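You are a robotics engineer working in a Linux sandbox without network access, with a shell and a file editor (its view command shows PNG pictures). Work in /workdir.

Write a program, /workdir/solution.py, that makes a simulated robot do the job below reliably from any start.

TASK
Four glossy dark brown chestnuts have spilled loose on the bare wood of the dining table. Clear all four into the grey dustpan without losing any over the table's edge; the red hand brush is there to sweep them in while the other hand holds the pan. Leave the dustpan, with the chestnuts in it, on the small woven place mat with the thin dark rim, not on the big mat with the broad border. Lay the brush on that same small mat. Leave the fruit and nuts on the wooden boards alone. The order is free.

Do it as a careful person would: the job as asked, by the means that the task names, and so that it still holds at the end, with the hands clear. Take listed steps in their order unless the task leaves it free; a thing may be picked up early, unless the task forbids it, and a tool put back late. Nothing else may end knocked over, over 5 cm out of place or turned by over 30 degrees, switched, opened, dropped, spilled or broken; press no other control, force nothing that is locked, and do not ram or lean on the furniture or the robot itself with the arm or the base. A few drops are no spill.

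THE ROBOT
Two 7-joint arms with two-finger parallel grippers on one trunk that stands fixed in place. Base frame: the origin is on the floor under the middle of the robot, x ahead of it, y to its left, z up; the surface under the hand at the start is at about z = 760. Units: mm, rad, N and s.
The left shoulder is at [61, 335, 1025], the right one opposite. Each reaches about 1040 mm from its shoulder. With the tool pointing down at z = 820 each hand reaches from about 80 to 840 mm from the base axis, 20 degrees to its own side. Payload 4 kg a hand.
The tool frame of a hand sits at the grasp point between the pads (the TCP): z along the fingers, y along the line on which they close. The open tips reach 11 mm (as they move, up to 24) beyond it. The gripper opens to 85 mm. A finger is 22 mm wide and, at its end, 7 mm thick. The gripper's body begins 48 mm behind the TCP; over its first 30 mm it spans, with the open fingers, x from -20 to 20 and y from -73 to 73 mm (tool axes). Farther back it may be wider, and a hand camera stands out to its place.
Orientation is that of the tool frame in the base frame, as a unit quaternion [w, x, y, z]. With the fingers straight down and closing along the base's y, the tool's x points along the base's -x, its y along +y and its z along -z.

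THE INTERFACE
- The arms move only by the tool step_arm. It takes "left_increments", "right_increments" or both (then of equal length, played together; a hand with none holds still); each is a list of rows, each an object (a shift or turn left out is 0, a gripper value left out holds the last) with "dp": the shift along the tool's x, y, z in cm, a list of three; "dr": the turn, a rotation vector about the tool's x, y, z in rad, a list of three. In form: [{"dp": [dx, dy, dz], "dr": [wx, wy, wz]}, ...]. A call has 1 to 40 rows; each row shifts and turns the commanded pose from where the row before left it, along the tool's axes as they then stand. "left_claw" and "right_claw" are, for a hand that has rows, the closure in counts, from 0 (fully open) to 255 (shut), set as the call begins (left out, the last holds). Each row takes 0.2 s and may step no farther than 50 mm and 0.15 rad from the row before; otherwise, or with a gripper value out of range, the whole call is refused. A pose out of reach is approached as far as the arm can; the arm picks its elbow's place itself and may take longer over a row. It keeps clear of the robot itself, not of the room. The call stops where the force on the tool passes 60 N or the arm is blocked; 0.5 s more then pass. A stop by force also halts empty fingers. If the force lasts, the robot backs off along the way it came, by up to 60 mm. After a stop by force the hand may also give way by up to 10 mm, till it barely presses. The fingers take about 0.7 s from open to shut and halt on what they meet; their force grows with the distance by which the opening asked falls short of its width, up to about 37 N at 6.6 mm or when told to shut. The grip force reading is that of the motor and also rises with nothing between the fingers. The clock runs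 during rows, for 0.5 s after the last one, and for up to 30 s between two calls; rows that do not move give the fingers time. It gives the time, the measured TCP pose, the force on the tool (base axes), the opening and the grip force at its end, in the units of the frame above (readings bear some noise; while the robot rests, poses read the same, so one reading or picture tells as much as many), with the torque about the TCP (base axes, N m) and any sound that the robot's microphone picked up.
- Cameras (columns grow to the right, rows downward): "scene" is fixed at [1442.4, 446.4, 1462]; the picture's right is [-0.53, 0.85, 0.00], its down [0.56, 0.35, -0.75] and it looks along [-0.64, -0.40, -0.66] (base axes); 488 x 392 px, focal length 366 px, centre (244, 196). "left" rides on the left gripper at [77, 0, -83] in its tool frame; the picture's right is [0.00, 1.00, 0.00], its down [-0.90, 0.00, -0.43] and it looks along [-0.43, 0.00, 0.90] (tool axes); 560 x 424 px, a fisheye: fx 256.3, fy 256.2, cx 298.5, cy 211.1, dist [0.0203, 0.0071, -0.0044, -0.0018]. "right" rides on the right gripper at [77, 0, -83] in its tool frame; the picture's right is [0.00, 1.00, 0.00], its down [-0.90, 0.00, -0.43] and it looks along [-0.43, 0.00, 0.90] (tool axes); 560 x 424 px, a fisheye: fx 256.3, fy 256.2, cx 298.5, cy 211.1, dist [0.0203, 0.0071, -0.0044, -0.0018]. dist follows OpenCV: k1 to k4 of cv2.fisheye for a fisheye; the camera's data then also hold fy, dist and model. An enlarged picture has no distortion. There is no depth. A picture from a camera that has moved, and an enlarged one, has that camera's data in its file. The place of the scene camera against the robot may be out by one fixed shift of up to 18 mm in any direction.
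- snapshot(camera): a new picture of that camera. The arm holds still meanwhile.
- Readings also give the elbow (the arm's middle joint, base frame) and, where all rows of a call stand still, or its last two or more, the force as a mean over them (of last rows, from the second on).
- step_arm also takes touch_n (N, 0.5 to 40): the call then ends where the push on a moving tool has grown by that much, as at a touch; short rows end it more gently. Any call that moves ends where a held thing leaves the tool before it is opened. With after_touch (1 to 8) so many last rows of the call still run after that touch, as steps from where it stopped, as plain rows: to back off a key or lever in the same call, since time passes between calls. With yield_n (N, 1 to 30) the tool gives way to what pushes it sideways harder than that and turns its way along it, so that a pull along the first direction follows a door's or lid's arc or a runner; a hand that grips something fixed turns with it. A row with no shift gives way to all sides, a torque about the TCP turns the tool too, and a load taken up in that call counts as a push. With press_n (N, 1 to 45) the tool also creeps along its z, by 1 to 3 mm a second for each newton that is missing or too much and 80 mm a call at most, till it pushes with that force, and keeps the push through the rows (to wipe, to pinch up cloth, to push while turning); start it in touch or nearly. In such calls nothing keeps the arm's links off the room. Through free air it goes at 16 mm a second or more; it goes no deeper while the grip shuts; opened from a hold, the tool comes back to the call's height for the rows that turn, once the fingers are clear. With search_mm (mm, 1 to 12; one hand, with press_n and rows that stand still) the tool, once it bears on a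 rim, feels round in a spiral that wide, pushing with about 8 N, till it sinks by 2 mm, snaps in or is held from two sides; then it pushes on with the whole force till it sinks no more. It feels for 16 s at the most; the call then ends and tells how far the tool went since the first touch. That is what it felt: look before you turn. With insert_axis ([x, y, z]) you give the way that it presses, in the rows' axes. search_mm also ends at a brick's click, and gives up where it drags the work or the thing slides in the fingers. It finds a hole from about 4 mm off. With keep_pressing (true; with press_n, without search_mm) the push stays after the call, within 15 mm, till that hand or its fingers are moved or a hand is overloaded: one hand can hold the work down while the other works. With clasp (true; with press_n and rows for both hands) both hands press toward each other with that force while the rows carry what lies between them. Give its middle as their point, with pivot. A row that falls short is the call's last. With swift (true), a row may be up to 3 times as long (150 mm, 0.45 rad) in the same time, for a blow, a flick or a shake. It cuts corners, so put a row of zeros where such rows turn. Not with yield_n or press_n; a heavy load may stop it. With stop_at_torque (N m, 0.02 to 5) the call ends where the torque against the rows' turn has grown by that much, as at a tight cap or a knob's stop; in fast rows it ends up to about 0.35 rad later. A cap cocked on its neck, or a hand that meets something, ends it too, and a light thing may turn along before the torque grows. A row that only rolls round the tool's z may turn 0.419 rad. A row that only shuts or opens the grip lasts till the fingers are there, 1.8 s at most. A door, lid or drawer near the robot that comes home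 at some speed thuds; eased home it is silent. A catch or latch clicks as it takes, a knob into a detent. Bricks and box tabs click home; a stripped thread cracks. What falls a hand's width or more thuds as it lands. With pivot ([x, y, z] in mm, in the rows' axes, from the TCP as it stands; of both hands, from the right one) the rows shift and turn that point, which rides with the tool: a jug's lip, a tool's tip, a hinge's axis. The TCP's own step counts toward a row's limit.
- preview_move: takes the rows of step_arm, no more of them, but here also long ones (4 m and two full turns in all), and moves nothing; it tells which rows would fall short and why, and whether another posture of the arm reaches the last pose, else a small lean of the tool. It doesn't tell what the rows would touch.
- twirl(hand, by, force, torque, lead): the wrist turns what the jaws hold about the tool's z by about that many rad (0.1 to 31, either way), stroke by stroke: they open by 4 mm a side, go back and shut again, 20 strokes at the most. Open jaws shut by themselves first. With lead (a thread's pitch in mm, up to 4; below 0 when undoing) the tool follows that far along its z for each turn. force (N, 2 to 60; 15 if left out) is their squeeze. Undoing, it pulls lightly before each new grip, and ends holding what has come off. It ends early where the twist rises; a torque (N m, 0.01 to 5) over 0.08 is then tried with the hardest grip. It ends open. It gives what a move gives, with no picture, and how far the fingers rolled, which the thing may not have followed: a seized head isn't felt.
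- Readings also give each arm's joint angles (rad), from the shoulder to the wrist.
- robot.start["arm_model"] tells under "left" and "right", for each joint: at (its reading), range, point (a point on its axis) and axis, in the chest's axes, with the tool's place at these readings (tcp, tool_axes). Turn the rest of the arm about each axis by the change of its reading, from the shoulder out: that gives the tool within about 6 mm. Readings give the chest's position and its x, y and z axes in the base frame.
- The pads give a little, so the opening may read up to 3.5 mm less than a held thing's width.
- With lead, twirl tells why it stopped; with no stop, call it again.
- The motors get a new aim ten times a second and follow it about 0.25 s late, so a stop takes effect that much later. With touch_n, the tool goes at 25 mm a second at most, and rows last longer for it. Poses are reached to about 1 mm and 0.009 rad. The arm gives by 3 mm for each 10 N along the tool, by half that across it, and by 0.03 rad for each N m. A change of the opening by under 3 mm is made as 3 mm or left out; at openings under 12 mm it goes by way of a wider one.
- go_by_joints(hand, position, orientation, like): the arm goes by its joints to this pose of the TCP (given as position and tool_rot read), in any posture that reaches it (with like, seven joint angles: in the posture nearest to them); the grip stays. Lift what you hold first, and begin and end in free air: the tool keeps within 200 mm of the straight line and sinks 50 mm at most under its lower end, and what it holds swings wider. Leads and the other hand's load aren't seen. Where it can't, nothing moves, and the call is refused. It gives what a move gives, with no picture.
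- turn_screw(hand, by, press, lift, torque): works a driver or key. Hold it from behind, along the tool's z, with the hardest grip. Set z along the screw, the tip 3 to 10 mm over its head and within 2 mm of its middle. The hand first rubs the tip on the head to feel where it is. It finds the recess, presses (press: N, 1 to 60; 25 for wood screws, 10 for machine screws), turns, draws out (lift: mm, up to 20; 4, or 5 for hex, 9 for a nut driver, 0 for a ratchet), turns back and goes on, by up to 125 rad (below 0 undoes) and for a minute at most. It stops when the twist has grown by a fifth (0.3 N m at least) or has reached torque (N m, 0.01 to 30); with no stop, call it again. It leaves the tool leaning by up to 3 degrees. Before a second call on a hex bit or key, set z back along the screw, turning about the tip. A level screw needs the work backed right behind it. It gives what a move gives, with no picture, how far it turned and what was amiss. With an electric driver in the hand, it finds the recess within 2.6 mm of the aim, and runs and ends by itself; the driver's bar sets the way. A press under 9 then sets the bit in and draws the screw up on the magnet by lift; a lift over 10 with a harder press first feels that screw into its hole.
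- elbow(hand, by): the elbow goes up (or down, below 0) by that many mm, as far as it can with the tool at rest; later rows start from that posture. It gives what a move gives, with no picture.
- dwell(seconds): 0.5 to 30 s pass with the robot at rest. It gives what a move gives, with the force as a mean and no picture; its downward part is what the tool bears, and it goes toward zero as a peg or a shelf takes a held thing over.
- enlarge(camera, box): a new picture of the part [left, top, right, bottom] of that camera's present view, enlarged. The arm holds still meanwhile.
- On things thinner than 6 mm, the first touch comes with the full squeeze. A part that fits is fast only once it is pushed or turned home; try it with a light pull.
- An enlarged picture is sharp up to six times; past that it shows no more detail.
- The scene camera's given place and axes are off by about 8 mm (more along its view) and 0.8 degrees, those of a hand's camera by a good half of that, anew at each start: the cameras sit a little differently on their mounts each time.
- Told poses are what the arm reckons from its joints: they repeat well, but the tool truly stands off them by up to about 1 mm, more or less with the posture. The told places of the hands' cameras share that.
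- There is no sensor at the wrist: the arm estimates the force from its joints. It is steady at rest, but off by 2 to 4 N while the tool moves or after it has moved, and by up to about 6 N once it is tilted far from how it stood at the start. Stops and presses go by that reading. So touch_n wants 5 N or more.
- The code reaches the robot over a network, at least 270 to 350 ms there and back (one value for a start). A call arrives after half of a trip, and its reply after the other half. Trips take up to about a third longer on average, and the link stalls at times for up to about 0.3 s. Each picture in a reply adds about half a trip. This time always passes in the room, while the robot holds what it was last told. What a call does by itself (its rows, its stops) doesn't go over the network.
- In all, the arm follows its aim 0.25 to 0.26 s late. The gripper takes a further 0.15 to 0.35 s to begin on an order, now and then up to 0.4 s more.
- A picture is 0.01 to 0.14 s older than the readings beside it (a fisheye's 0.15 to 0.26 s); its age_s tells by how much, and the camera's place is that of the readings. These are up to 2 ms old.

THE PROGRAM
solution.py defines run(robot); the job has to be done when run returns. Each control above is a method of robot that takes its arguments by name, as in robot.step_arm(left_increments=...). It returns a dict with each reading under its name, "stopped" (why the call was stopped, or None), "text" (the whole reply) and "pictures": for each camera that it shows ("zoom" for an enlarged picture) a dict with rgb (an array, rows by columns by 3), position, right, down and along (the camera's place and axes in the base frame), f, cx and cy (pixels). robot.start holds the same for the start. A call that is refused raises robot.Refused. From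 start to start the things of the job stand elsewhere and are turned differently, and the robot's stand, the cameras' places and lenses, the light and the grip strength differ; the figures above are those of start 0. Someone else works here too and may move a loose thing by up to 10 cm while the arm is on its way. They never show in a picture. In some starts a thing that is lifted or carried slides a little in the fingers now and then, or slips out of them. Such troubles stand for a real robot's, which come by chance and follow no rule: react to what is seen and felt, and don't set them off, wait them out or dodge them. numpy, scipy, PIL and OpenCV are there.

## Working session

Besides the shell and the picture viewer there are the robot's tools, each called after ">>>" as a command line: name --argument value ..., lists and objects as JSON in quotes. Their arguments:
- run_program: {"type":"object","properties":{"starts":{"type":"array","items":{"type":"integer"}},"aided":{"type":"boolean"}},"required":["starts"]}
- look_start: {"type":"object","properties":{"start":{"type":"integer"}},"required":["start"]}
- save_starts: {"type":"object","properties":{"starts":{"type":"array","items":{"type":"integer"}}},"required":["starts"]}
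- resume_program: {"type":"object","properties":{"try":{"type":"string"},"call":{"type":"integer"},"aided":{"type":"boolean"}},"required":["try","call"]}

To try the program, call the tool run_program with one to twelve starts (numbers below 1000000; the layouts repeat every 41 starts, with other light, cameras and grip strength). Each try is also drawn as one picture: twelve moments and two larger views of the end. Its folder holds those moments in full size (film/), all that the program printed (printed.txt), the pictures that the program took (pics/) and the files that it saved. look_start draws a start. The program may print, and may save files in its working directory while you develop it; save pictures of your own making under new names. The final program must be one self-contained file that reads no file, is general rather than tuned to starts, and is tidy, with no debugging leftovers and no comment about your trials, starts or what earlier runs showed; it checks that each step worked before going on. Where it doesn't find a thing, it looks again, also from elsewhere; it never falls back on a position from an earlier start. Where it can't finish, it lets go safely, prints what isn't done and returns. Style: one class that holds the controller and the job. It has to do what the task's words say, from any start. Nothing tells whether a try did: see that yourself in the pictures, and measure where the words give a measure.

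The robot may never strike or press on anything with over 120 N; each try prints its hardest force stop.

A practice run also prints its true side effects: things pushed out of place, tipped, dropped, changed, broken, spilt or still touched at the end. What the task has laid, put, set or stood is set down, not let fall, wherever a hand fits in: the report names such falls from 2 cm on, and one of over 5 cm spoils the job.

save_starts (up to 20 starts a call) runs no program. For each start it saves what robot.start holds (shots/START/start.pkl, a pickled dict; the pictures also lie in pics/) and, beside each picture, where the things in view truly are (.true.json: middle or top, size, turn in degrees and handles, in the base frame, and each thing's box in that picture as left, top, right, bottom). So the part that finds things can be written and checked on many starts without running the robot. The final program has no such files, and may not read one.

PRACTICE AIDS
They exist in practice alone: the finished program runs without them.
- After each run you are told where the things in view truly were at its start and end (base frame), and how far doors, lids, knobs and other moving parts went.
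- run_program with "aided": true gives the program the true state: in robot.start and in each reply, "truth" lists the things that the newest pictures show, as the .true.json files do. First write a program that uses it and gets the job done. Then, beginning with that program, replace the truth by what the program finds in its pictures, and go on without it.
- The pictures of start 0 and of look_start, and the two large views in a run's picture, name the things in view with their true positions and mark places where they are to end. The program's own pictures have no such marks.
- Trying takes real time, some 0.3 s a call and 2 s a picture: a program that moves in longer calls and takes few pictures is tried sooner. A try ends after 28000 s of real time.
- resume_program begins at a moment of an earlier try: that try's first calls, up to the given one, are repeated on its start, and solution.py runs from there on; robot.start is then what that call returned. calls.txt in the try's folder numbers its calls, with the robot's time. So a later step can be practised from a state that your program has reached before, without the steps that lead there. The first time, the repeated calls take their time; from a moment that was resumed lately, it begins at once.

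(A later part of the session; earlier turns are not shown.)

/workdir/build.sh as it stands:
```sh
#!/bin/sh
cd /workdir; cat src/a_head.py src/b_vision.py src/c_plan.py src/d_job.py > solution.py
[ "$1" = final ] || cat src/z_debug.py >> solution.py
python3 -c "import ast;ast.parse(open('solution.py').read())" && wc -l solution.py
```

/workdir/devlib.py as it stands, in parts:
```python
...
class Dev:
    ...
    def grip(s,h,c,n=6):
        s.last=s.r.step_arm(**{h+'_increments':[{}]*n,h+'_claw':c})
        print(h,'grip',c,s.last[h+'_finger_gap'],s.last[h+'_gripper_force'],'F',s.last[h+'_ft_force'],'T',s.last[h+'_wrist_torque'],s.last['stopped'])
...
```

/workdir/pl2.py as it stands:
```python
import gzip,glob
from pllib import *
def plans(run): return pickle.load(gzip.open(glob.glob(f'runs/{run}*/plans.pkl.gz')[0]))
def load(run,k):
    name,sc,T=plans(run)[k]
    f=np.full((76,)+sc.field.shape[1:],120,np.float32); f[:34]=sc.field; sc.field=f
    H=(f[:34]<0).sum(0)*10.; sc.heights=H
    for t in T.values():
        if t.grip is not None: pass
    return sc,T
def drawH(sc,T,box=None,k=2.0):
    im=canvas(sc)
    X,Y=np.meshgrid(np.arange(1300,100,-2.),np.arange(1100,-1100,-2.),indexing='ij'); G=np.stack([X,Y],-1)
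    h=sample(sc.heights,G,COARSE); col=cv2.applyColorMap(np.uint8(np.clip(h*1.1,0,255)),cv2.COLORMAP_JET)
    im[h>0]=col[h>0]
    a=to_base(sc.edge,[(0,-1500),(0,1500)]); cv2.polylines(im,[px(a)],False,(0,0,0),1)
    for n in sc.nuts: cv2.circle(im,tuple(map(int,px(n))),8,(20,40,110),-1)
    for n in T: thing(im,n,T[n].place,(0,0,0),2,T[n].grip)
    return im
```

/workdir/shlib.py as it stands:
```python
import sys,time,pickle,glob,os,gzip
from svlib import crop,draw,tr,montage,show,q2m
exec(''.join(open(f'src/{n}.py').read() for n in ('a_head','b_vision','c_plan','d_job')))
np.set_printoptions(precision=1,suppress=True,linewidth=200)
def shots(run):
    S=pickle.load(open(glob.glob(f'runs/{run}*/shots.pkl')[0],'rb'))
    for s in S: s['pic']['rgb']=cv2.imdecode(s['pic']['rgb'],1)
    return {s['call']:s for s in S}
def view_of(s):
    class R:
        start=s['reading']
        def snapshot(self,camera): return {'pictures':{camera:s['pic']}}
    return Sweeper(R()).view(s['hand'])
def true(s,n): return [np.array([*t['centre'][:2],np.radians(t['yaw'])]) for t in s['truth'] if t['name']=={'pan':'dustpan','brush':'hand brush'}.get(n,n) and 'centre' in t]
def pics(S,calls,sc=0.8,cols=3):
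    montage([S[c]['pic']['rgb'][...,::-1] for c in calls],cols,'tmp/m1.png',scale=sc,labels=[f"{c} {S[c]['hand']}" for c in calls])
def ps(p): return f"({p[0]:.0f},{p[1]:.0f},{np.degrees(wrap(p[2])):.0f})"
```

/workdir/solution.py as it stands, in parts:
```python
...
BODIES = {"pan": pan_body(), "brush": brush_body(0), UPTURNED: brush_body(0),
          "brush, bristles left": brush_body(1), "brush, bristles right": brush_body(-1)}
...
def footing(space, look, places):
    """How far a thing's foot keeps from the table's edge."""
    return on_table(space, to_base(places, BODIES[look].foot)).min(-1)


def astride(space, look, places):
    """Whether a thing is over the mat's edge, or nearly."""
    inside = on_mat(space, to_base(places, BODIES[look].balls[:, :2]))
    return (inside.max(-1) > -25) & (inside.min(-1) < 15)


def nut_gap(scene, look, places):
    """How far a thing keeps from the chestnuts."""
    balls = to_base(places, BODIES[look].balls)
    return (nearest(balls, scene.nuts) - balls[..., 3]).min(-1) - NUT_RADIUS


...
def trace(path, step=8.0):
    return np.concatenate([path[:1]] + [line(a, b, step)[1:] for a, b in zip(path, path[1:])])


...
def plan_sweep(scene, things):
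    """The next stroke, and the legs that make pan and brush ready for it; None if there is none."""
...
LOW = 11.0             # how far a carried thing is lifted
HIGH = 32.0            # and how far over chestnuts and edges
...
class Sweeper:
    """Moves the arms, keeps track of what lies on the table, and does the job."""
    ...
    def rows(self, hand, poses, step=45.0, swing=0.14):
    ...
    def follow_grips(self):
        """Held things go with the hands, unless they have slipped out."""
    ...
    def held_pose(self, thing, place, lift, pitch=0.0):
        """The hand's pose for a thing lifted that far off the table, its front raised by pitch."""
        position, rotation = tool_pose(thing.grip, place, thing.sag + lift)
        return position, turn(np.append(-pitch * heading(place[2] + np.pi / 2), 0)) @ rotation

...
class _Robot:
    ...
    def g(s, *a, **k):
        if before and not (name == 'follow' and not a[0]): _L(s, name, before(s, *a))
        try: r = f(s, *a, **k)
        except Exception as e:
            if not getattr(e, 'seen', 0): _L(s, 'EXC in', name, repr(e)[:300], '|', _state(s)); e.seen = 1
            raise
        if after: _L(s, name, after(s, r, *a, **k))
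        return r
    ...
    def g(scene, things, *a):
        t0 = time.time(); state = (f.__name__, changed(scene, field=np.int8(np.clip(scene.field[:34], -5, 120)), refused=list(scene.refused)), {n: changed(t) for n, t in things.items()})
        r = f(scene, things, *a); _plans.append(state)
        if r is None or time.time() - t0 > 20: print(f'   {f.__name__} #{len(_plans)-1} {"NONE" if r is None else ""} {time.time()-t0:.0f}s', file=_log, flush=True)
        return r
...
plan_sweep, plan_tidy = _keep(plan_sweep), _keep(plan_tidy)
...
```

```bash
cd /workdir && sed 's/ j\[.*//' runs/042_start16419/log.txt | cut -c1-230 | grep -v look_at | head -150
```

```text
[54 c24] survey pan(774,-805,119) brush(537,-517,-166) nuts (345,-685) (515,-330) (440,-320) (260,-505) load  mat(876,-272,135) edge(340,-342,-45)
[54 c24] follow b.p.Pb
[54 c24] take brush:r(-49, 0)+0.3(537,-517,-166)
[78 c28] glance ok  (440,-318) (515,-328) (345,-685) (260,-505) load 
[86 c32] glance ok  (515,-328) (440,-318) (345,-685) (260,-505) load 
[92 c35] carry brush (325,-550,-120)
[96 c37] lower ok sag 0.0
[96 c37] release brush sag 0
[102 c40] take pan:r(20, 121)-0.4(774,-805,119)
[112 c44] glance ok  (515,-328) (440,-318) (345,-685) (260,-505) load 
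[120 c48] glance ok  (515,-328) (440,-318) (345,-685) (260,-505) load 
[130 c51] carry pan (575,-425,-90)
[135 c53] lower ok sag 0.0
[135 c53] release pan sag 0
[148 c57] take pan:l(-85, 0)+0.75(576,-425,-90)
[158 c61] glance ok  (260,-505) (345,-685) (440,-318) (515,-328) load 
[167 c65] glance ok  (440,-318) (345,-685) (260,-505) (515,-328) load 
[171 c68] carry pan (600,-400,-90)
[178 c70] lower ok sag -0.8
[178 c70] take brush:r(-49, 0)+0.3(325,-549,-120)
[188 c74] glance ok  (260,-505) (345,-680) (440,-318) (515,-328) load 
[196 c78] glance ok  (260,-508) (345,-678) (440,-318) (515,-328) load 
[201 c81] carry brush (302,-642,-105)
[209 c85] lower ok sag 4.1
[209 c87] glance ok  (440,-318) (345,-682) (515,-328) (260,-508) load 
[209 c87] stroke gather 1 cost 1672 (302,-642,-105)->(550,-709,-105)
[227 c94] carry brush (521,-701,-105)
[227 c94] stroke sag 4.1
[227 c96] glance ok  (562,-742) (440,-318) (515,-328) (260,-508) load 
[227 c96] follow b
[235 c99] carry brush (500,-725,-105)(500,-800,-30)(533,-796,1)
[239 c101] lower ok sag 4.5
[239 c103] glance ok  (565,-748) (440,-318) (515,-328) (260,-508) load 
[239 c103] stroke IN 1 cost 232 (533,-796,1)->(530,-497,1)
[260 c110] carry brush (530,-627,1)
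[260 c110] stroke sag 4.5
[260 c112] glance ok  (440,-318) (515,-328) (260,-508) load (80,-42)
[260 c112] follow b
[270 c115] carry brush (300,-675,15)(179,-605,75)
[270 c117] glance ok  (440,-318) (262,-510) (515,-328) load (80,-42)
[270 c117] stroke gather 1 cost 1923 (179,-605,75)->(360,-653,75)
[285 c123] carry brush (331,-646,75)
[285 c123] stroke sag 4.5
[285 c125] glance ok  (440,-318) (418,-545) (515,-328) load (78,-42)
[285 c125] follow b
[291 c128] carry brush (291,-557,30)
[295 c130] lower ok sag 4.0
[295 c132] glance ok  (440,-318) (415,-545) (515,-328) load (78,-42)
[295 c132] stroke gather 1 cost 1238 (291,-557,30)->(355,-667,30)
[307 c138] carry brush (340,-641,30)
[307 c138] stroke sag 4.0
[307 c140] glance ok  (440,-318) (465,-638) (515,-328) load (78,-42)
[307 c140] follow b
[315 c143] carry brush (350,-625,60)(375,-625,75)(400,-675,90)(412,-728,90)
[318 c145] lower ok sag 4.4
[318 c147] glance ok  (440,-318) (470,-632) (515,-328) load (80,-39)
[318 c147] stroke gather 1 cost 689 (412,-728,90)->(539,-728,90)
[330 c153] carry brush (510,-727,90)
[330 c153] stroke sag 4.4
[330 c155] glance ok  (440,-318) (568,-632) (515,-328) load (80,-39)
[330 c155] follow b
[339 c158] carry brush (475,-800,75)(525,-800,45)(538,-686,0)
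[343 c160] lower ok sag 4.4
[343 c162] glance ok  (562,-635) (440,-318) (515,-328) load (78,-41)
[343 c162] stroke IN 1 cost 165 (538,-686,0)->(536,-497,0)
[358 c168] carry brush (537,-626,0)
[358 c168] stroke sag 4.4
[358 c170] glance ok  (440,-318) (515,-328) load (73,-36) (41,-41)
   plan_sweep #6 NONE 0s
[358 c170] follow Pb
[371 c173] carry pan (650,-375,-75)(800,-175,-75)(800,-150,-75)
[376 c175] lower ok sag 1.0
[384 c178] carry brush (575,-475,135)(559,-446,135)
[387 c180] lower ok sag 4.4
[387 c182] glance ok  (520,-328) (440,-318) load (42,-44) (74,-37)
[387 c182] stroke gather 1 cost 2754 (559,-446,135)->(649,-356,135)
[399 c188] carry brush (628,-377,135)
[399 c188] stroke sag 4.4
[399 c190] glance ok  (592,-255) (440,-318) load (38,-38) (73,-34)
[399 c190] follow bP
[408 c193] carry brush (550,-350,105)(500,-325,75)(502,-306,60)
[414 c195] lower ok sag 0.8
[418 c198] carry pan (800,-200,-75)
[424 c200] lower ok sag 0.8
[424 c202] glance ok  (590,-258) (440,-318) load (40,-42) (72,-38)
[424 c202] stroke gather 1 cost 2167 (502,-306,60)->(568,-345,60)
[435 c208] carry brush (543,-331,60)
[435 c208] stroke sag 0.8
[435 c210] glance ok  (442,-320) (630,-295) load (40,-42) (72,-38)
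[435 c210] follow b
[440 c213] carry brush (511,-339,45)
[445 c215] lower ok sag 0.6
[445 c217] glance ok  (442,-320) (630,-295) load (40,-42) (72,-38)
[445 c217] stroke gather 1 cost 1748 (511,-339,45)->(566,-393,45)
[456 c223] carry brush (545,-373,45)
[456 c223] stroke sag 0.6
[456 c225] glance ok  (442,-322) (668,-335) load (40,-42) (72,-38)
[456 c225] follow P.b.Bp.p
[473 c228] carry pan (900,-200,-30)(900,-175,-15)
[479 c230] lower ok sag 1.5
[479 c230] release pan sag 2
[498 c237] carry brush (600,-275,30)(650,-250,-15)
[503 c239] lower ok sag 1.0
[503 c239] release brush sag 1
[513 c243] take brush:l(-54, 0)+0.7(650,-249,-15)
[524 c247] glance CHANGED  (662,-335) (1028,-202) (1062,-212) (442,-322) load 
[524 c247] follow Bp
[524 c247] take brush:l(-54, 0)+0.7(646,-246,-11)
[534 c252] glance ok  (662,-335) (1028,-202) (1062,-212) (442,-322) load 
[542 c256] glance ok  (662,-335) (1028,-202) (1062,-212) (442,-322) load 
[548 c259] carry brush (637,-259,-30)
[557 c263] lower WRONG sag 16.0
[557 c263] EXC in follow RuntimeError('the brush has slid in the fingers or is on something') | pan(901,-176,-15) brush(640,-258,-30) nuts (662,-335) (1028,-202) (1062,-212) (442,-322) (661,-271) load 
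[557 c263] let_go 
[567 c266] carry brush (650,-200,-30)(575,-150,-30)(525,-150,-45)(550,-375,-90)
[573 c268] lower ok sag 12.4
[573 c268] release brush sag 12
[634 c298] survey pan(1005,-152,-27) brush(547,-383,-93) nuts (660,-340) (440,-322) load (43,-41) (74,-36) mat(962,-237,124) edge(340,-342,-45)
[634 c298] follow BBp.pB
[649 c299] take brush:l(-54, 0)+0.7(547,-383,-93)
[657 c303] glance ok  (665,-338) (440,-322) load (43,-41) (74,-36)
[665 c307] glance ok  (665,-338) (440,-322) load (43,-41) (74,-36)
[674 c310] carry brush (525,-225,-45)(550,-200,-30)(635,-264,-30)
[678 c312] lower ok sag -0.2
[682 c315] carry brush (550,-175,-45)
[687 c317] lower ok sag -0.4
[687 c317] take pan:r(-85, 0)+0.95(1005,-152,-27)
[696 c321] glance ok  (665,-338) (440,-322) load (43,-43) (74,-39)
[708 c325] EXC in take RuntimeError('the fingers missed the pan') | pan(1003,-150,-26) brush(550,-174,-45) nuts (665,-338) (440,-322) load (43,-43) (74,-39)
[708 c325] let_go 
[708 c325] release brush sag -0
[772 c358] survey pan(1003,-153,-26) brush(552,-176,-46) nuts (662,-340) (440,-322) load (44,-39) (73,-36) mat(962,-237,124) edge(340,-342,-45)
[772 c358] follow p.pB
[772 c358] take pan:r(-85, 0)+0.95(1003,-153,-26)
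[786 c362] glance ok  (662,-340) (440,-322) load (43,-43) (74,-39)
[797 c366] EXC in take RuntimeError('the fingers missed the pan') | pan(1004,-152,-26) brush(552,-176,-46) nuts (662,-340) (440,-322) load (43,-43) (74,-39)
[797 c366] let_go 
[850 c393] survey pan(1003,-154,-26) brush(550,-174,-45) nuts (662,-340) (440,-322) load (42,-42) (76,-37) mat(962,-237,124) edge(340,-342,-45)
[850 c393] follow P.pB
[861 c394] take pan:l(-85, 0)+0.95(1003,-154,-26)
[870 c398] glance ok  (662,-340) (440,-322) load (39,-44) (76,-40)
[881 c402] EXC in take RuntimeError('the fingers missed the pan') | pan(1004,-149,-26) brush(550,-174,-45) nuts (662,-340) (440,-322) load (39,-44) (76,-40)
[881 c402] let_go 
[934 c429] survey pan(1004,-154,-26) brush(548,-172,-45) nuts (662,-340) (440,-322) load (40,-40) (75,-37) mat(962,-237,124) edge(340,-342,-45)
[934 c429] follow P.pB
[947 c430] take pan:l(-85, 0)+0.95(1004,-154,-26)
[956 c434] glance ok  (662,-340) (440,-322) load (40,-44) (77,-40)
[964 c438] glance ok  (662,-340) (440,-322) load (41,-40) (80,-40)
   c440 STOP stopped in row 5 (left hand): the arm was blocked; the commanded pose is now the measured one
[968 c440] EXC in carry RuntimeError("the left hand didn't get there: stopped in row 5 (left hand): the arm was blocked; the commanded pose is now the measured one") | pan(999,-145,-26) brush(548,-172,-45) nuts (662,-340) (440,-32
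```

```bash
cd /workdir && awk '$1>=226 && $1<=247' runs/042_start16419/moves.txt | cut -c1-170; sed -n 226,247p runs/042_start16419/calls.txt | tr '\n' ';'; echo; grep -n "c228\|c237" runs/042_start16419/log.txt; echo; awk '$1>=209 && $1<=229' runs/042_start16437/moves.txt | cut -c1-170; sed -n 87,88p runs/042_start16437/log.txt | cut -c250-420; echo; awk '$1>=94 && $1<=99' runs/042_start16429/moves.txt | cut -c1-170; ls runs/042_start16419/film runs/042_start16437/film | tr '\n' ' '
```

```text
227 468.9 r6.6 left 5  [778.1, -118.1, 836.6] F [1.0, 3.2, -1.9] [0.1, 0.28, -0.25] 22.0 
228 473.3 r15.4 left 18  [817.5, -153.7, 837.0] F [0.2, 2.4, -3.5] [-0.22, 0.21, -0.31] 22.0 
229 474.9 r5.1 left 4  [817.3, -153.4, 833.5] F [0.4, 2.4, -2.1] [-0.22, 0.33, -0.34] 22.0 
230 479.0 r13.1 left 19 6 [818.7, -154.0, 808.5] F [0.0, 1.9, -0.2] [-0.33, 0.09, -0.39] 22.0 stopped in row 17 (left hand): the force on the to
231 481.2 r5.1 left 5  [818.9, -154.1, 808.5] F [0.0, 2.2, 0.6] [-0.22, 0.08, -0.36] 28.3 
232 483.6 r5.6 left 5  [818.9, -154.1, 808.5] F [0.0, 2.3, 0.6] [-0.26, 0.08, -0.39] 62.3 
233 486.6 r7.2 left 7  [791.3, -132.8, 1019.1] F [-1.2, 2.0, -0.7] [-0.28, -0.26, -0.22] 62.3 
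236 493.9 r2.9 right 2  [510.0, -407.5, 854.8] F [-0.8, 1.3, -0.2] [-0.59, -0.31, -0.03] 22.0 
237 497.8 r13.2 right 16  [602.2, -237.1, 853.1] F [0.2, 1.0, -1.9] [-0.22, -0.12, -0.12] 22.0 
238 499.2 r4.5 right 3  [602.6, -237.6, 850.4] F [1.2, 0.9, -1.1] [-0.35, 0.06, -0.07] 22.0 
239 503.2 r11.2 right 19 6 [602.3, -236.8, 826.0] F [1.2, 0.9, -0.1] [-0.45, -0.03, -0.03] 22.0 stopped in row 16 (right hand): the force on the t
240 505.2 r5.0 right 5  [601.6, -237.1, 825.8] F [1.8, 0.3, -0.6] [-0.35, 0.24, -0.06] 28.3 
241 507.4 r4.6 right 5  [601.6, -237.1, 825.8] F [1.8, 0.3, -0.6] [-0.34, 0.21, -0.05] 62.3 
242 509.4 r3.8 right 6  [602.0, -236.5, 1020.4] F [-0.4, 0.5, -0.5] [-0.26, -0.3, -0.06] 62.3 
245 522.2 r2.7 left 3  [528.7, -217.4, 955.5] F [0.7, 2.2, 0.1] [-0.4, 0.01, -0.27] 62.3 
246 524.0 r3.2 left 5  [528.9, -217.4, 955.6] F [0.8, 2.1, 0.2] [-0.38, 0.02, -0.28] 62.3 
226 467.1 s preview_move;227 468.9 s step_arm;228 473.3 s step_arm;229 474.9 s step_arm;230 479.0 s step_arm;231 481.2 s step_arm;232 483.6 s step_arm;233 486.6 s step_arm;234 492.3 s go_by_joints;235 492.7 s preview_move;236 493.9 s step_arm;237 497.8 s step_arm;238 499.2 s step_arm;239 503.2 s step_arm;240 505.2 s step_arm;241 507.4 s step_arm;242 509.4 s step_arm;243 513.1 s go_by_joints;244 520.8 s go_by_joints;245 522.2 s step_arm;246 524.0 s step_arm;247 524.3 s snapshot;
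101:[473 c228] carry pan (900,-200,-30)(900,-175,-15) j[ 0.8  1.3  0.6  0.7 -0.3  0.5 -0.4]
104:[498 c237] carry brush (600,-275,30)(650,-250,-15) j[ 0.   0.7 -0.4  1.7  0.7  0.6 -1.1]

209 495.0 r4.4 left 4  [690.2, -61.6, 858.0] F [0.6, -2.6, 1.1] [0.39, 0.05, 0.47] 62.4 
210 498.2 r7.1 left 12 8 [688.7, -62.4, 804.3] F [0.8, -1.5, 0.6] [0.15, -0.02, 0.18] 62.4 
211 500.8 r6.4 left 5  [688.6, -62.4, 804.5] F [0.6, -1.4, 0.8] [0.32, -0.14, 0.45] 22.0 
214 503.1 r4.3 left 3  [688.8, -62.4, 813.5] F [0.4, -2.1, -2.6] [0.46, 0.21, 0.53] 22.0 
215 506.2 r9.6 left 23  [680.4, 36.1, 840.7] F [0.8, -1.5, 0.0] [0.16, 0.11, 0.19] 22.8 stopped in row 12 (left hand): the force on the to
216 508.0 r6.0 left 5  [680.0, 35.5, 837.2] F [1.2, -1.7, 0.3] [0.37, 0.23, 0.13] 22.4 
217 513.4 r12.4 left 23 6 [679.9, 36.6, 797.5] F [-1.3, 0.2, 4.5] [0.31, -0.11, 0.3] 23.2 
219 516.1 r5.8 left 6  [679.6, 36.6, 832.0] F [1.6, -1.2, -0.3] [0.08, 0.22, -0.02] 22.4 
220 520.8 r12.2 left 17  [807.7, -77.2, 817.9] F [0.6, -1.3, 4.2] [0.18, 0.18, 0.17] 22.0 
221 522.6 r5.2 left 5  [808.6, -78.5, 818.9] F [-2.0, -0.4, 7.2] [-0.14, 0.06, 0.02] 22.0 
222 524.5 r6.0 left 13 6 [809.1, -78.5, 818.8] F [0.7, -2.1, -0.1] [0.0, 0.03, 0.21] 22.0 stopped in row 5 (left hand): the force on the too
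223 526.2 r4.8 left 5  [806.5, -76.4, 837.9] F [0.4, -1.7, -1.7] [0.03, -0.1, 0.2] 22.0 
224 529.7 r8.5 left 23 6 [807.5, -76.8, 819.8] F [1.1, -0.5, 0.7] [0.17, 0.2, 0.17] 22.0 stopped in row 13 (left hand): the force on the to
226 532.5 r5.3 left 6  [807.2, -76.6, 851.1] F [0.9, -2.2, -1.2] [0.42, 0.17, 0.08] 22.0 
227 536.6 r11.2 left 17  [656.6, -177.1, 830.6] F [0.6, -2.1, -0.4] [0.48, -0.07, 0.26] 22.0 
228 538.2 r4.3 left 4  [657.2, -176.4, 827.4] F [0.5, -2.4, -0.6] [0.52, 0.11, 0.39] 22.0 
229 540.8 r7.4 left 18 6 [657.0, -177.3, 820.7] F [0.1, -1.1, 0.7] [0.15, -0.25, 0.27] 22.0 stopped in row 9 (left hand): the force on the too

0) brush(677,324,30) nuts (562,-190) load (69,40) (35,-4) (68,-1)

96 242.8 r4.1 right 2  [605.7, -334.6, 854.1] F [-2.4, 3.4, -3.5] [-0.45, -0.22, -0.13] 21.5 
97 248.2 r16.9 right 37  [543.9, -528.5, 854.0] F [1.0, 0.5, 0.0] [-0.05, -0.08, 0.17] 0.0 stopped in row 23 (right hand): the held thing lef
98 250.4 r6.1 left 5  [714.9, -23.9, 802.9] F [-1.9, 0.2, 1.1] [0.22, 0.02, 0.2] 27.5 
99 253.2 r6.8 left 5  [714.8, -23.9, 802.9] F [-1.9, 0.3, 1.0] [0.21, 0.01, 0.21] 62.3 
runs/042_start16419/film: 00_0s.png 01_45s.png 02_86s.png 03_130s.png 04_188s.png 05_269s.png 06_339s.png 07_473s.png 08_656s.png 09_861s.png 10_957s.png 11_1107s.png  runs/042_start16437/film: 00_0s.png 01_28s.png 02_79s.png 03_112s.png 04_147s.png 05_190s.png 06_256s.png 07_319s.png 08_395s.png 09_503s.png 10_669s.png 11_824s.png 
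```

View /workdir/runs/042_start16419/film.png

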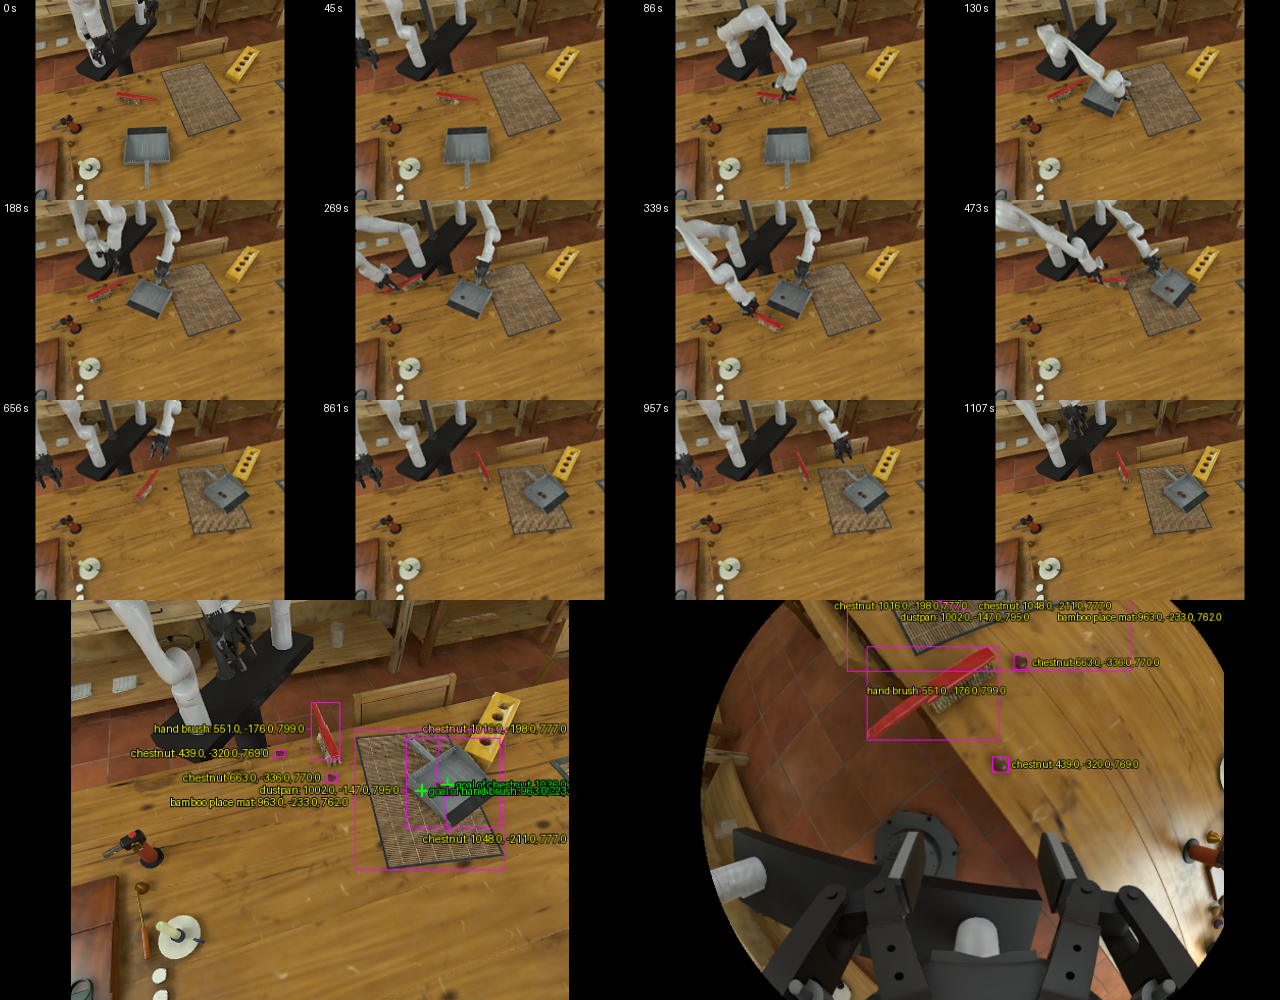

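```bash
cd /workdir && cat > tmp/probe.py <<'EOF'
def run(robot):
    r = robot.start
    print({k: r[k] for k in r if k.endswith(("position", "angles", "gap", "force"))}, r["text"][:300])
    for cam in ("right", "left", "scene"):
        out = robot.snapshot(camera=cam)
        for t in out.get("truth") or []:
            if t["name"] in ("hand brush", "dustpan", "bamboo place mat") and "centre" in t:
                print(cam, t["name"], t["centre"], t["yaw"], t.get("tilt"))
EOF
cp tmp/probe.py solution.py
```

```text
(no output)
```

>>> resume_program --try "runs/042_start16419" --call 237 --aided true

```text
start 16419: the program ran to its end; ended at 499 s after 3 calls; force stops 0; side effects: mat was pushed out of place; hand brush is still touched; picture: runs/043_start16419/film.png
truly, at the start (base frame, mm): chestnut middle [439.0, -320.0, 769.0], turned -126.0 degrees; dustpan top [760.0, -765.0, 765.0], turned 120.0 degrees; chestnut middle [515.0, -329.0, 770.0], turned 37.0 degrees; chestnut middle [262.0, -507.0, 769.0], turned -143.0 degrees; chestnut middle [348.0, -683.0, 769.0], turned -22.0 degrees; dustpan middle [779.0, -798.0, 792.0], turned 120.0 degrees; bamboo place mat middle [877.0, -269.0, 762.0], turned 45.0 degrees; hand brush middle [541.0, -516.0, 799.0], turned -165.0 degrees; torch spark button middle [315.0, -855.0, 908.0], slid to -0.0 (shut 0.0, open 4.0); torch gas valve middle [335.0, -874.0, 887.0], turned to 0.0 degrees (shut 0.0, open 90.0); cook's torch middle [301.0, -884.0, 832.0], turned -25.0 degrees
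truly, at the end (base frame, mm): chestnut middle [439.0, -320.0, 769.0], turned -126.0 degrees; dustpan top [1041.0, -164.0, 768.0], turned -26.0 degrees; chestnut middle [663.0, -336.0, 770.0], turned -3.0 degrees; chestnut middle [1052.0, -212.0, 777.0], turned -52.0 degrees; chestnut middle [1021.0, -202.0, 777.0], turned 30.0 degrees; dustpan middle [1007.0, -148.0, 795.0], turned -26.0 degrees; bamboo place mat middle [963.0, -233.0, 762.0], turned 34.0 degrees; hand brush middle [645.0, -249.0, 822.0], turned -15.0 degrees
truly, parts that move: torch spark button slides from 0 (shut) to 4 (open) mm: -0 at the start, -0 to -0 on the way, -0 at the end; torch gas valve turns from 0 (shut) to 90 (open) degrees: 0 at the start, 0 to 0 on the way, 0 at the end; nut cracker lever turns from 0 (shut) to 90 (open) degrees: 0 at the start, 0 to 0 on the way, 0 at the end
{'left_position': [295.6, 798.0, 1119.3], 'left_ft_force': [1.3, -0.4, 1.3], 'left_finger_gap': 62.3, 'left_gripper_force': 0.0, 'left_joint angles': [-1.087, 0.216, 0.024, 1.456, -0.009, 1.07, 0.01], 'right_position': [602.1, -237.2, 853.0], 'right_ft_force': [0.2, 1.0, -1.9], 'right_finger_gap': 22.0, 'right_gripper_force': 27.0, 'right_joint angles': [0.019, 0.653, -0.367, 1.723, 0.686, 0.641, -1.066], 'chest position': [-0.2, -0.0, 1024.9]} time_s: 497.8
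left_position: [295.6, 798.0, 1119.3]
left_tool_rot: [-0.105, 0.835, 0.514, 0.169]
left_ft_force: [1.3, -0.4, 1.3]
left_wrist_torque: [-0.02, 0.05, -0.01]
left_finger_gap: 62.3
left_gripper_force: 0.0
left_joint angles: [-1.087, 0.216, 0.024, 1.456, -0.009, 1.07, 0.01]
left_elbow: [96.
right dustpan [1007.0, -148.0, 795.0] -26.0 0
right bamboo place mat [963.0, -233.0, 762.0] 34.0 0
right hand brush [645.0, -249.0, 821.0] -15.0 9
left dustpan [1007.0, -148.0, 795.0] -26.0 0
left bamboo place mat [963.0, -233.0, 762.0] 34.0 0
left hand brush [645.0, -249.0, 821.0] -15.0 9
scene dustpan [1007.0, -148.0, 795.0] -26.0 0
scene bamboo place mat [963.0, -233.0, 762.0] 34.0 0
scene hand brush [645.0, -249.0, 821.0] -15.0 9
```

```bash
cd /workdir && head -3 solution.py && cat > tmp/e7.py <<'EOF'
from shlib import *
S=shots('042_start16437')
for c in (208,212): print(c,S[c]['hand'],np.round(S[c]['reading']['left_joint angles'],2),np.round(S[c]['reading']['right_position']))
from pl2 import load
sc,T=load('042_start16437',7)
way,legs=plan_sweep(sc,T)
for l in legs: print(l.grip.name,l.grip.hand,l.grip.point,l.grip.tilt,l.leave,[ps(p) for p in l.path])
EOF
python3 - < tmp/e7.py; sed -n 87,88p runs/042_start16437/log.txt | tail -1 | cut -c230-420
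```

```text
def run(robot):
    r = robot.start
    print({k: r[k] for k in r if k.endswith(("position", "angles", "gap", "force"))}, r["text"][:300])
208 left [ 0.2  0.6 -0.4  1.7 -0.3  0.1  0.6] [ 296. -799. 1120.]
212 left [ 0.2  1.  -0.4  1.5 -0.2  0.   0.7] [ 296. -799. 1120.]
brush left [-49.   0.  62.] 0.3 True ['(698,-165,-30)', '(675,325,30)']
pan right [-85.   0.  44.] 0.75 True ['(650,-399,60)', '(750,-275,-15)', '(750,-250,-30)', '(750,-125,-45)']
pan left [-85.   0.  44.] 0.75 False ['(750,-125,-45)', '(675,25,-90)', '(650,21,-105)']
pan left [-85.   0.  44.] 0.75 False ['(650,21,-105)', '(1025,200,-30)']
brush right [-54.   0.  62.] 0.7 True ['(675,325,30)', '(725,-100,0)']
brush right [-49.   0.  62.] 0.3 False ['(725,-100,0)', '(750,-200,0)', '(700,-250,0)', '(550,-250,-15)', '(520,-233,-15)']
pan left [-85.   0.  44.] 0.75 False ['(1025,200,-30)', '(650,21,-105)']
e") | pan(709,-44,-70) brush(677,324,30) nuts (562,-190) load (69,40) (35,-4) (68,-1)
```

>>> resume_program --try "runs/042_start16437" --call 215 --aided true

```text
start 16437: the program ran to its end; ended at 508 s after 3 calls; force stops 1, the hardest at 60 N; side effects: none; picture: runs/044_start16437/film.png
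truly, at the start (base frame, mm): chestnut middle [552.0, -122.0, 769.0], turned -52.0 degrees; dustpan top [962.0, -211.0, 765.0], turned 164.0 degrees; chestnut middle [720.0, -138.0, 770.0], turned 5.0 degrees; chestnut middle [715.0, -398.0, 769.0], turned 44.0 degrees; chestnut middle [570.0, -198.0, 769.0], turned -175.0 degrees; dustpan middle [999.0, -222.0, 792.0], turned 164.0 degrees; bamboo place mat middle [810.0, 230.0, 762.0], turned 90.0 degrees; hand brush middle [792.0, 22.0, 799.0], turned -179.0 degrees
truly, at the end (base frame, mm): chestnut middle [766.0, -97.0, 773.0], turned -117.0 degrees; dustpan top [721.0, -80.0, 765.0], turned -70.0 degrees; chestnut middle [730.0, -108.0, 774.0], turned -118.0 degrees; chestnut middle [719.0, -77.0, 773.0], turned -69.0 degrees; chestnut middle [560.0, -194.0, 769.0], turned -167.0 degrees; dustpan middle [708.0, -45.0, 792.0], turned -70.0 degrees; bamboo place mat middle [810.0, 230.0, 762.0], turned 90.0 degrees; hand brush middle [676.0, 324.0, 802.0], turned 30.0 degrees
truly, parts that move: torch spark button slides from 0 (shut) to 4 (open) mm: -0 at the start, -0 to -0 on the way, -0 at the end; torch gas valve turns from 0 (shut) to 90 (open) degrees: 0 at the start, 0 to 0 on the way, 0 at the end
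{'left_position': [680.5, 36.0, 841.0], 'left_ft_force': [0.8, -1.5, 0.0], 'left_finger_gap': 22.8, 'left_gripper_force': 0.0, 'left_joint angles': [-0.284, 1.108, -0.855, 1.454, 0.03, 0.379, 1.173], 'right_position': [296.6, -798.6, 1120.4], 'right_ft_force': [0.2, 1.6, 0.5], 'right_finger_gap': 62.4, 'right_gripper_force': 0.1, 'right_joint angles': [-1.103, 0.22, 0.009, 1.445, -0.01, 1.08, 0.014], 'chest position': [-0.0, -0.0, 1024.9]} time_s: 506.2
left_position: [680.5, 36.0, 841.0]
left_tool_rot: [0.221, 0.749, -0.532, 0.326]
left_ft_force: [0.8, -1.5, 0.0]
left_wrist_torque: [0.16, 0.11, 0.19]
left_finger_gap: 22.8
left_gripper_force: 0.0
left_joint angles: [-0.284, 1.108, -0.855, 1.454, 0.03, 0.379, 1.173]
left_elbow: [417.0,
right dustpan [708.0, -45.0, 792.0] -70.0 0
right bamboo place mat [810.0, 230.0, 762.0] 90.0 0
right hand brush [676.0, 324.0, 802.0] 30.0 0
left dustpan [708.0, -45.0, 792.0] -70.0 0
left bamboo place mat [810.0, 230.0, 762.0] 90.0 0
left hand brush [676.0, 324.0, 802.0] 30.0 0
scene dustpan [708.0, -45.0, 792.0] -70.0 0
scene bamboo place mat [810.0, 230.0, 762.0] 90.0 0
scene hand brush [676.0, 324.0, 802.0] 30.0 0
```

```bash
cd /workdir && ./build.sh && ls runs/044_start16437/pics runs/044_start16437/film
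```

```text
1860 solution.py
runs/044_start16437/film:
00_0s.png
01_28s.png
02_58s.png
03_91s.png
04_129s.png
05_157s.png
06_201s.png
07_243s.png
08_302s.png
09_374s.png
10_451s.png
11_508s.png

runs/044_start16437/pics:
255_right.json
255_right.png
256_left.json
256_left.png
257_scene.json
257_scene.png
```

View /workdir/runs/044_start16437/film.png

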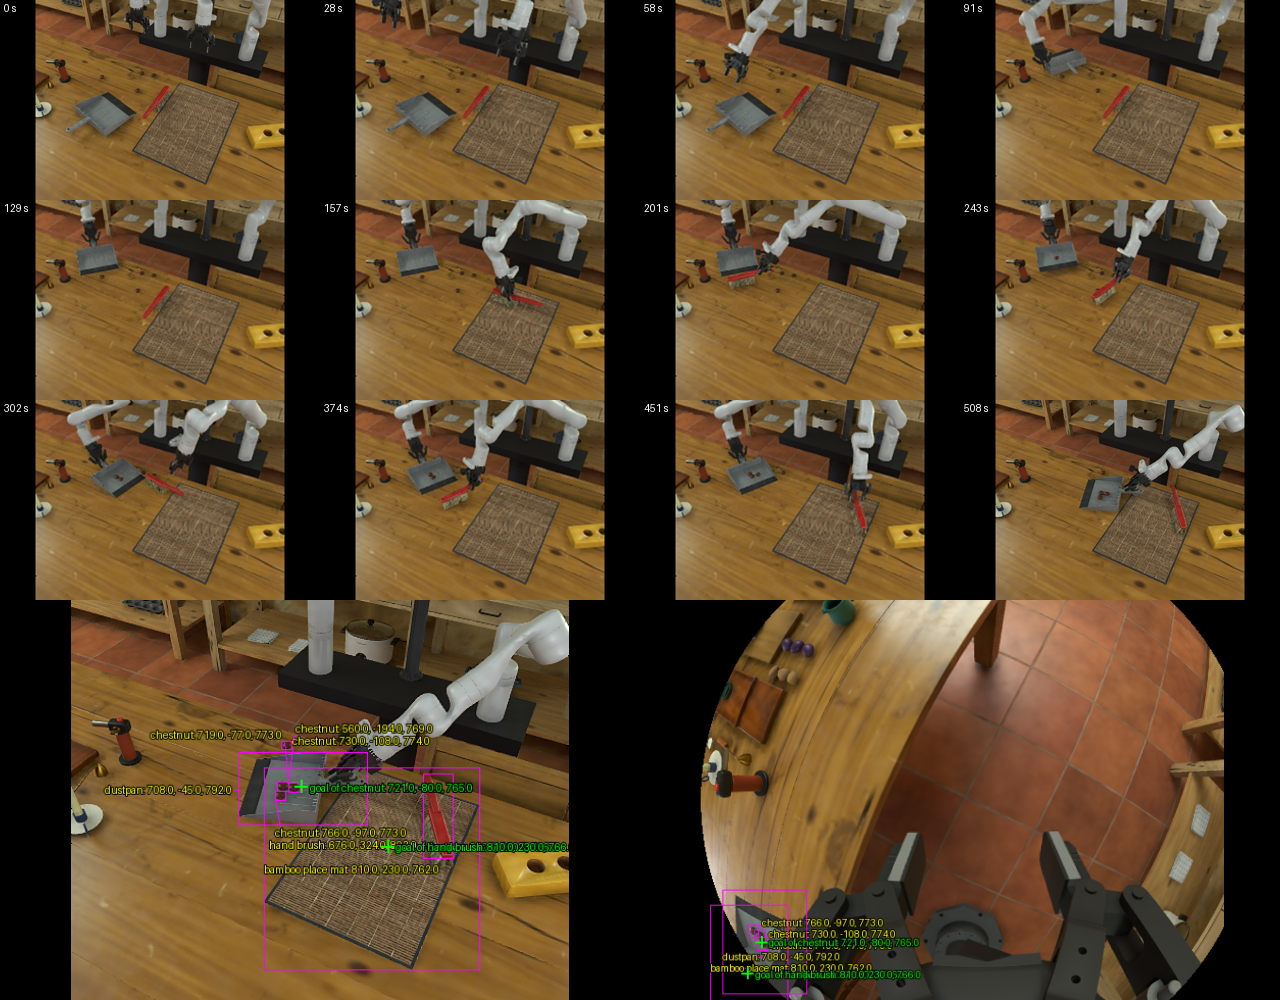

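```bash
cd /workdir && ./build.sh final && cat >> solution.py <<'EOF'


def run(robot):
    s = Sweeper(robot)
    grip = [g for g in BODIES["pan"].grips if g.hand == "left" and g.tilt == 0.75 and g.work][0]
    pan = SimpleNamespace(look="pan", place=np.zeros(3), grip=grip, load=np.zeros((3, 2)), sag=0.0, down=False)
    s.things = {"pan": pan}
    s.follow_grips()
    s.scene = SimpleNamespace(edge=np.array([485., 0, 0]), mat=np.array([814., 232, 0]), nuts=np.array([[562., -190]]))
    path = np.array([(750, -125, -45), (675, 25, -90), (650, 21, -105)]) * [1, 1, np.pi / 180]
    places = trace(np.concatenate([[pan.place], path[1:]]), 12.0)
    over = ((nut_gap(s.scene, "pan", places) < 10) | (footing(s.scene, "pan", places) < 0) | astride(s.scene, "pan", places))
    lifts = np.where(ndimage.maximum_filter1d(over, 5), HIGH, LOW)
    poses = [s.held_pose(pan, p, l, 0.035) for p, l in zip(places, lifts)]
    print(len(poses), lifts)
    for a, b in ((0, 4), (4, 7), (7, 9), (9, 11), (11, 13), (13, 16), (16, len(poses))):
        r = robot.step_arm(left_increments=s.rows("left", poses[a:b]) + [{}]); s.reading = r
        o = robot.snapshot(camera="left")
        t = [t for t in o["truth"] if t["name"] == "dustpan" and "centre" in t]
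        print(b, r["time_s"], r["left_position"], r["left_joint angles"], r["left_ft_force"], r["left_finger_gap"], r["left_gripper_force"], (r["stopped"] or "")[:70], [(u["centre"], u.get("tilt")) for u in t])
        if r["stopped"]: break
EOF
```

```text
1780 solution.py
```

>>> resume_program --try "runs/042_start16437" --call 214 --aided true

```text
start 16437: the program ran to its end; ended at 518 s after 14 calls; force stops 0; side effects: dustpan is still touched; picture: runs/045_start16437/film.png
truly, at the start (base frame, mm): chestnut middle [552.0, -122.0, 769.0], turned -52.0 degrees; dustpan top [962.0, -211.0, 765.0], turned 164.0 degrees; chestnut middle [720.0, -138.0, 770.0], turned 5.0 degrees; chestnut middle [715.0, -398.0, 769.0], turned 44.0 degrees; chestnut middle [570.0, -198.0, 769.0], turned -175.0 degrees; dustpan middle [999.0, -222.0, 792.0], turned 164.0 degrees; bamboo place mat middle [810.0, 230.0, 762.0], turned 90.0 degrees; hand brush middle [792.0, 22.0, 799.0], turned -179.0 degrees
truly, at the end (base frame, mm): chestnut middle [678.0, -60.0, 774.0], turned -140.0 degrees; dustpan top [648.0, -23.0, 765.0], turned -100.0 degrees; chestnut middle [640.0, -53.0, 774.0], turned -148.0 degrees; chestnut middle [645.0, -20.0, 773.0], turned -102.0 degrees; chestnut middle [560.0, -194.0, 769.0], turned -167.0 degrees; dustpan middle [655.0, 15.0, 792.0], turned -100.0 degrees; bamboo place mat middle [802.0, 254.0, 762.0], turned 87.0 degrees; hand brush middle [673.0, 354.0, 802.0], turned 27.0 degrees
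truly, parts that move: torch spark button slides from 0 (shut) to 4 (open) mm: -0 at the start, -0 to -0 on the way, -0 at the end; torch gas valve turns from 0 (shut) to 90 (open) degrees: 0 at the start, 0 to 0 on the way, 0 at the end
22 [11. 32. 32. 32. 32. 32. 32. 32. 32. 32. 32. 32. 32. 32. 32. 32. 32. 32.
 32. 32. 32. 32.]
4 505.0 [684.9, -28.1, 836.9] [-0.01, 0.991, -0.625, 1.548, -0.045, 0.058, 0.806] [1.5, -1.2, -1.9] 22.0 32.5  [([734.0, -100.0, 826.0], 1)]
7 507.4 [681.5, 2.9, 835.6] [-0.134, 1.031, -0.71, 1.503, -0.106, 0.227, 1.061] [0.8, -2.2, -1.6] 22.0 32.6  [([721.0, -75.0, 824.0], 0)]
9 509.2 [679.6, 24.0, 836.0] [-0.211, 1.066, -0.768, 1.464, -0.065, 0.34, 1.152] [0.6, -1.7, -2.2] 22.0 32.4  [([712.0, -57.0, 824.0], 0)]
11 511.0 [679.1, 44.7, 837.3] [-0.278, 1.103, -0.822, 1.415, -0.028, 0.456, 1.236] [0.9, -2.7, 0.6] 22.0 32.8  [([709.0, -41.0, 792.0], 0)]
13 513.0 [678.1, 63.1, 837.3] [-0.319, 1.143, -0.859, 1.347, 0.003, 0.59, 1.321] [1.8, -4.1, 2.8] 22.0 32.6  [([698.0, -26.0, 792.0], 0)]
16 515.0 [675.3, 91.8, 836.4] [-0.36, 1.189, -0.892, 1.248, 0.038, 0.775, 1.431] [1.9, -4.2, 2.9] 22.0 33.1  [([681.0, 0.0, 793.0], 1)]
22 517.7 [672.9, 105.7, 837.2] [-0.26, 1.318, -0.922, 0.845, 0.106, 1.271, 1.658] [2.4, -1.8, 4.1] 22.4 32.9  [([655.0, 15.0, 792.0], 0)]
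```

```bash
cd /workdir && cp solution.py tmp/probe2.py && ./build.sh
```

```text
1860 solution.py
```

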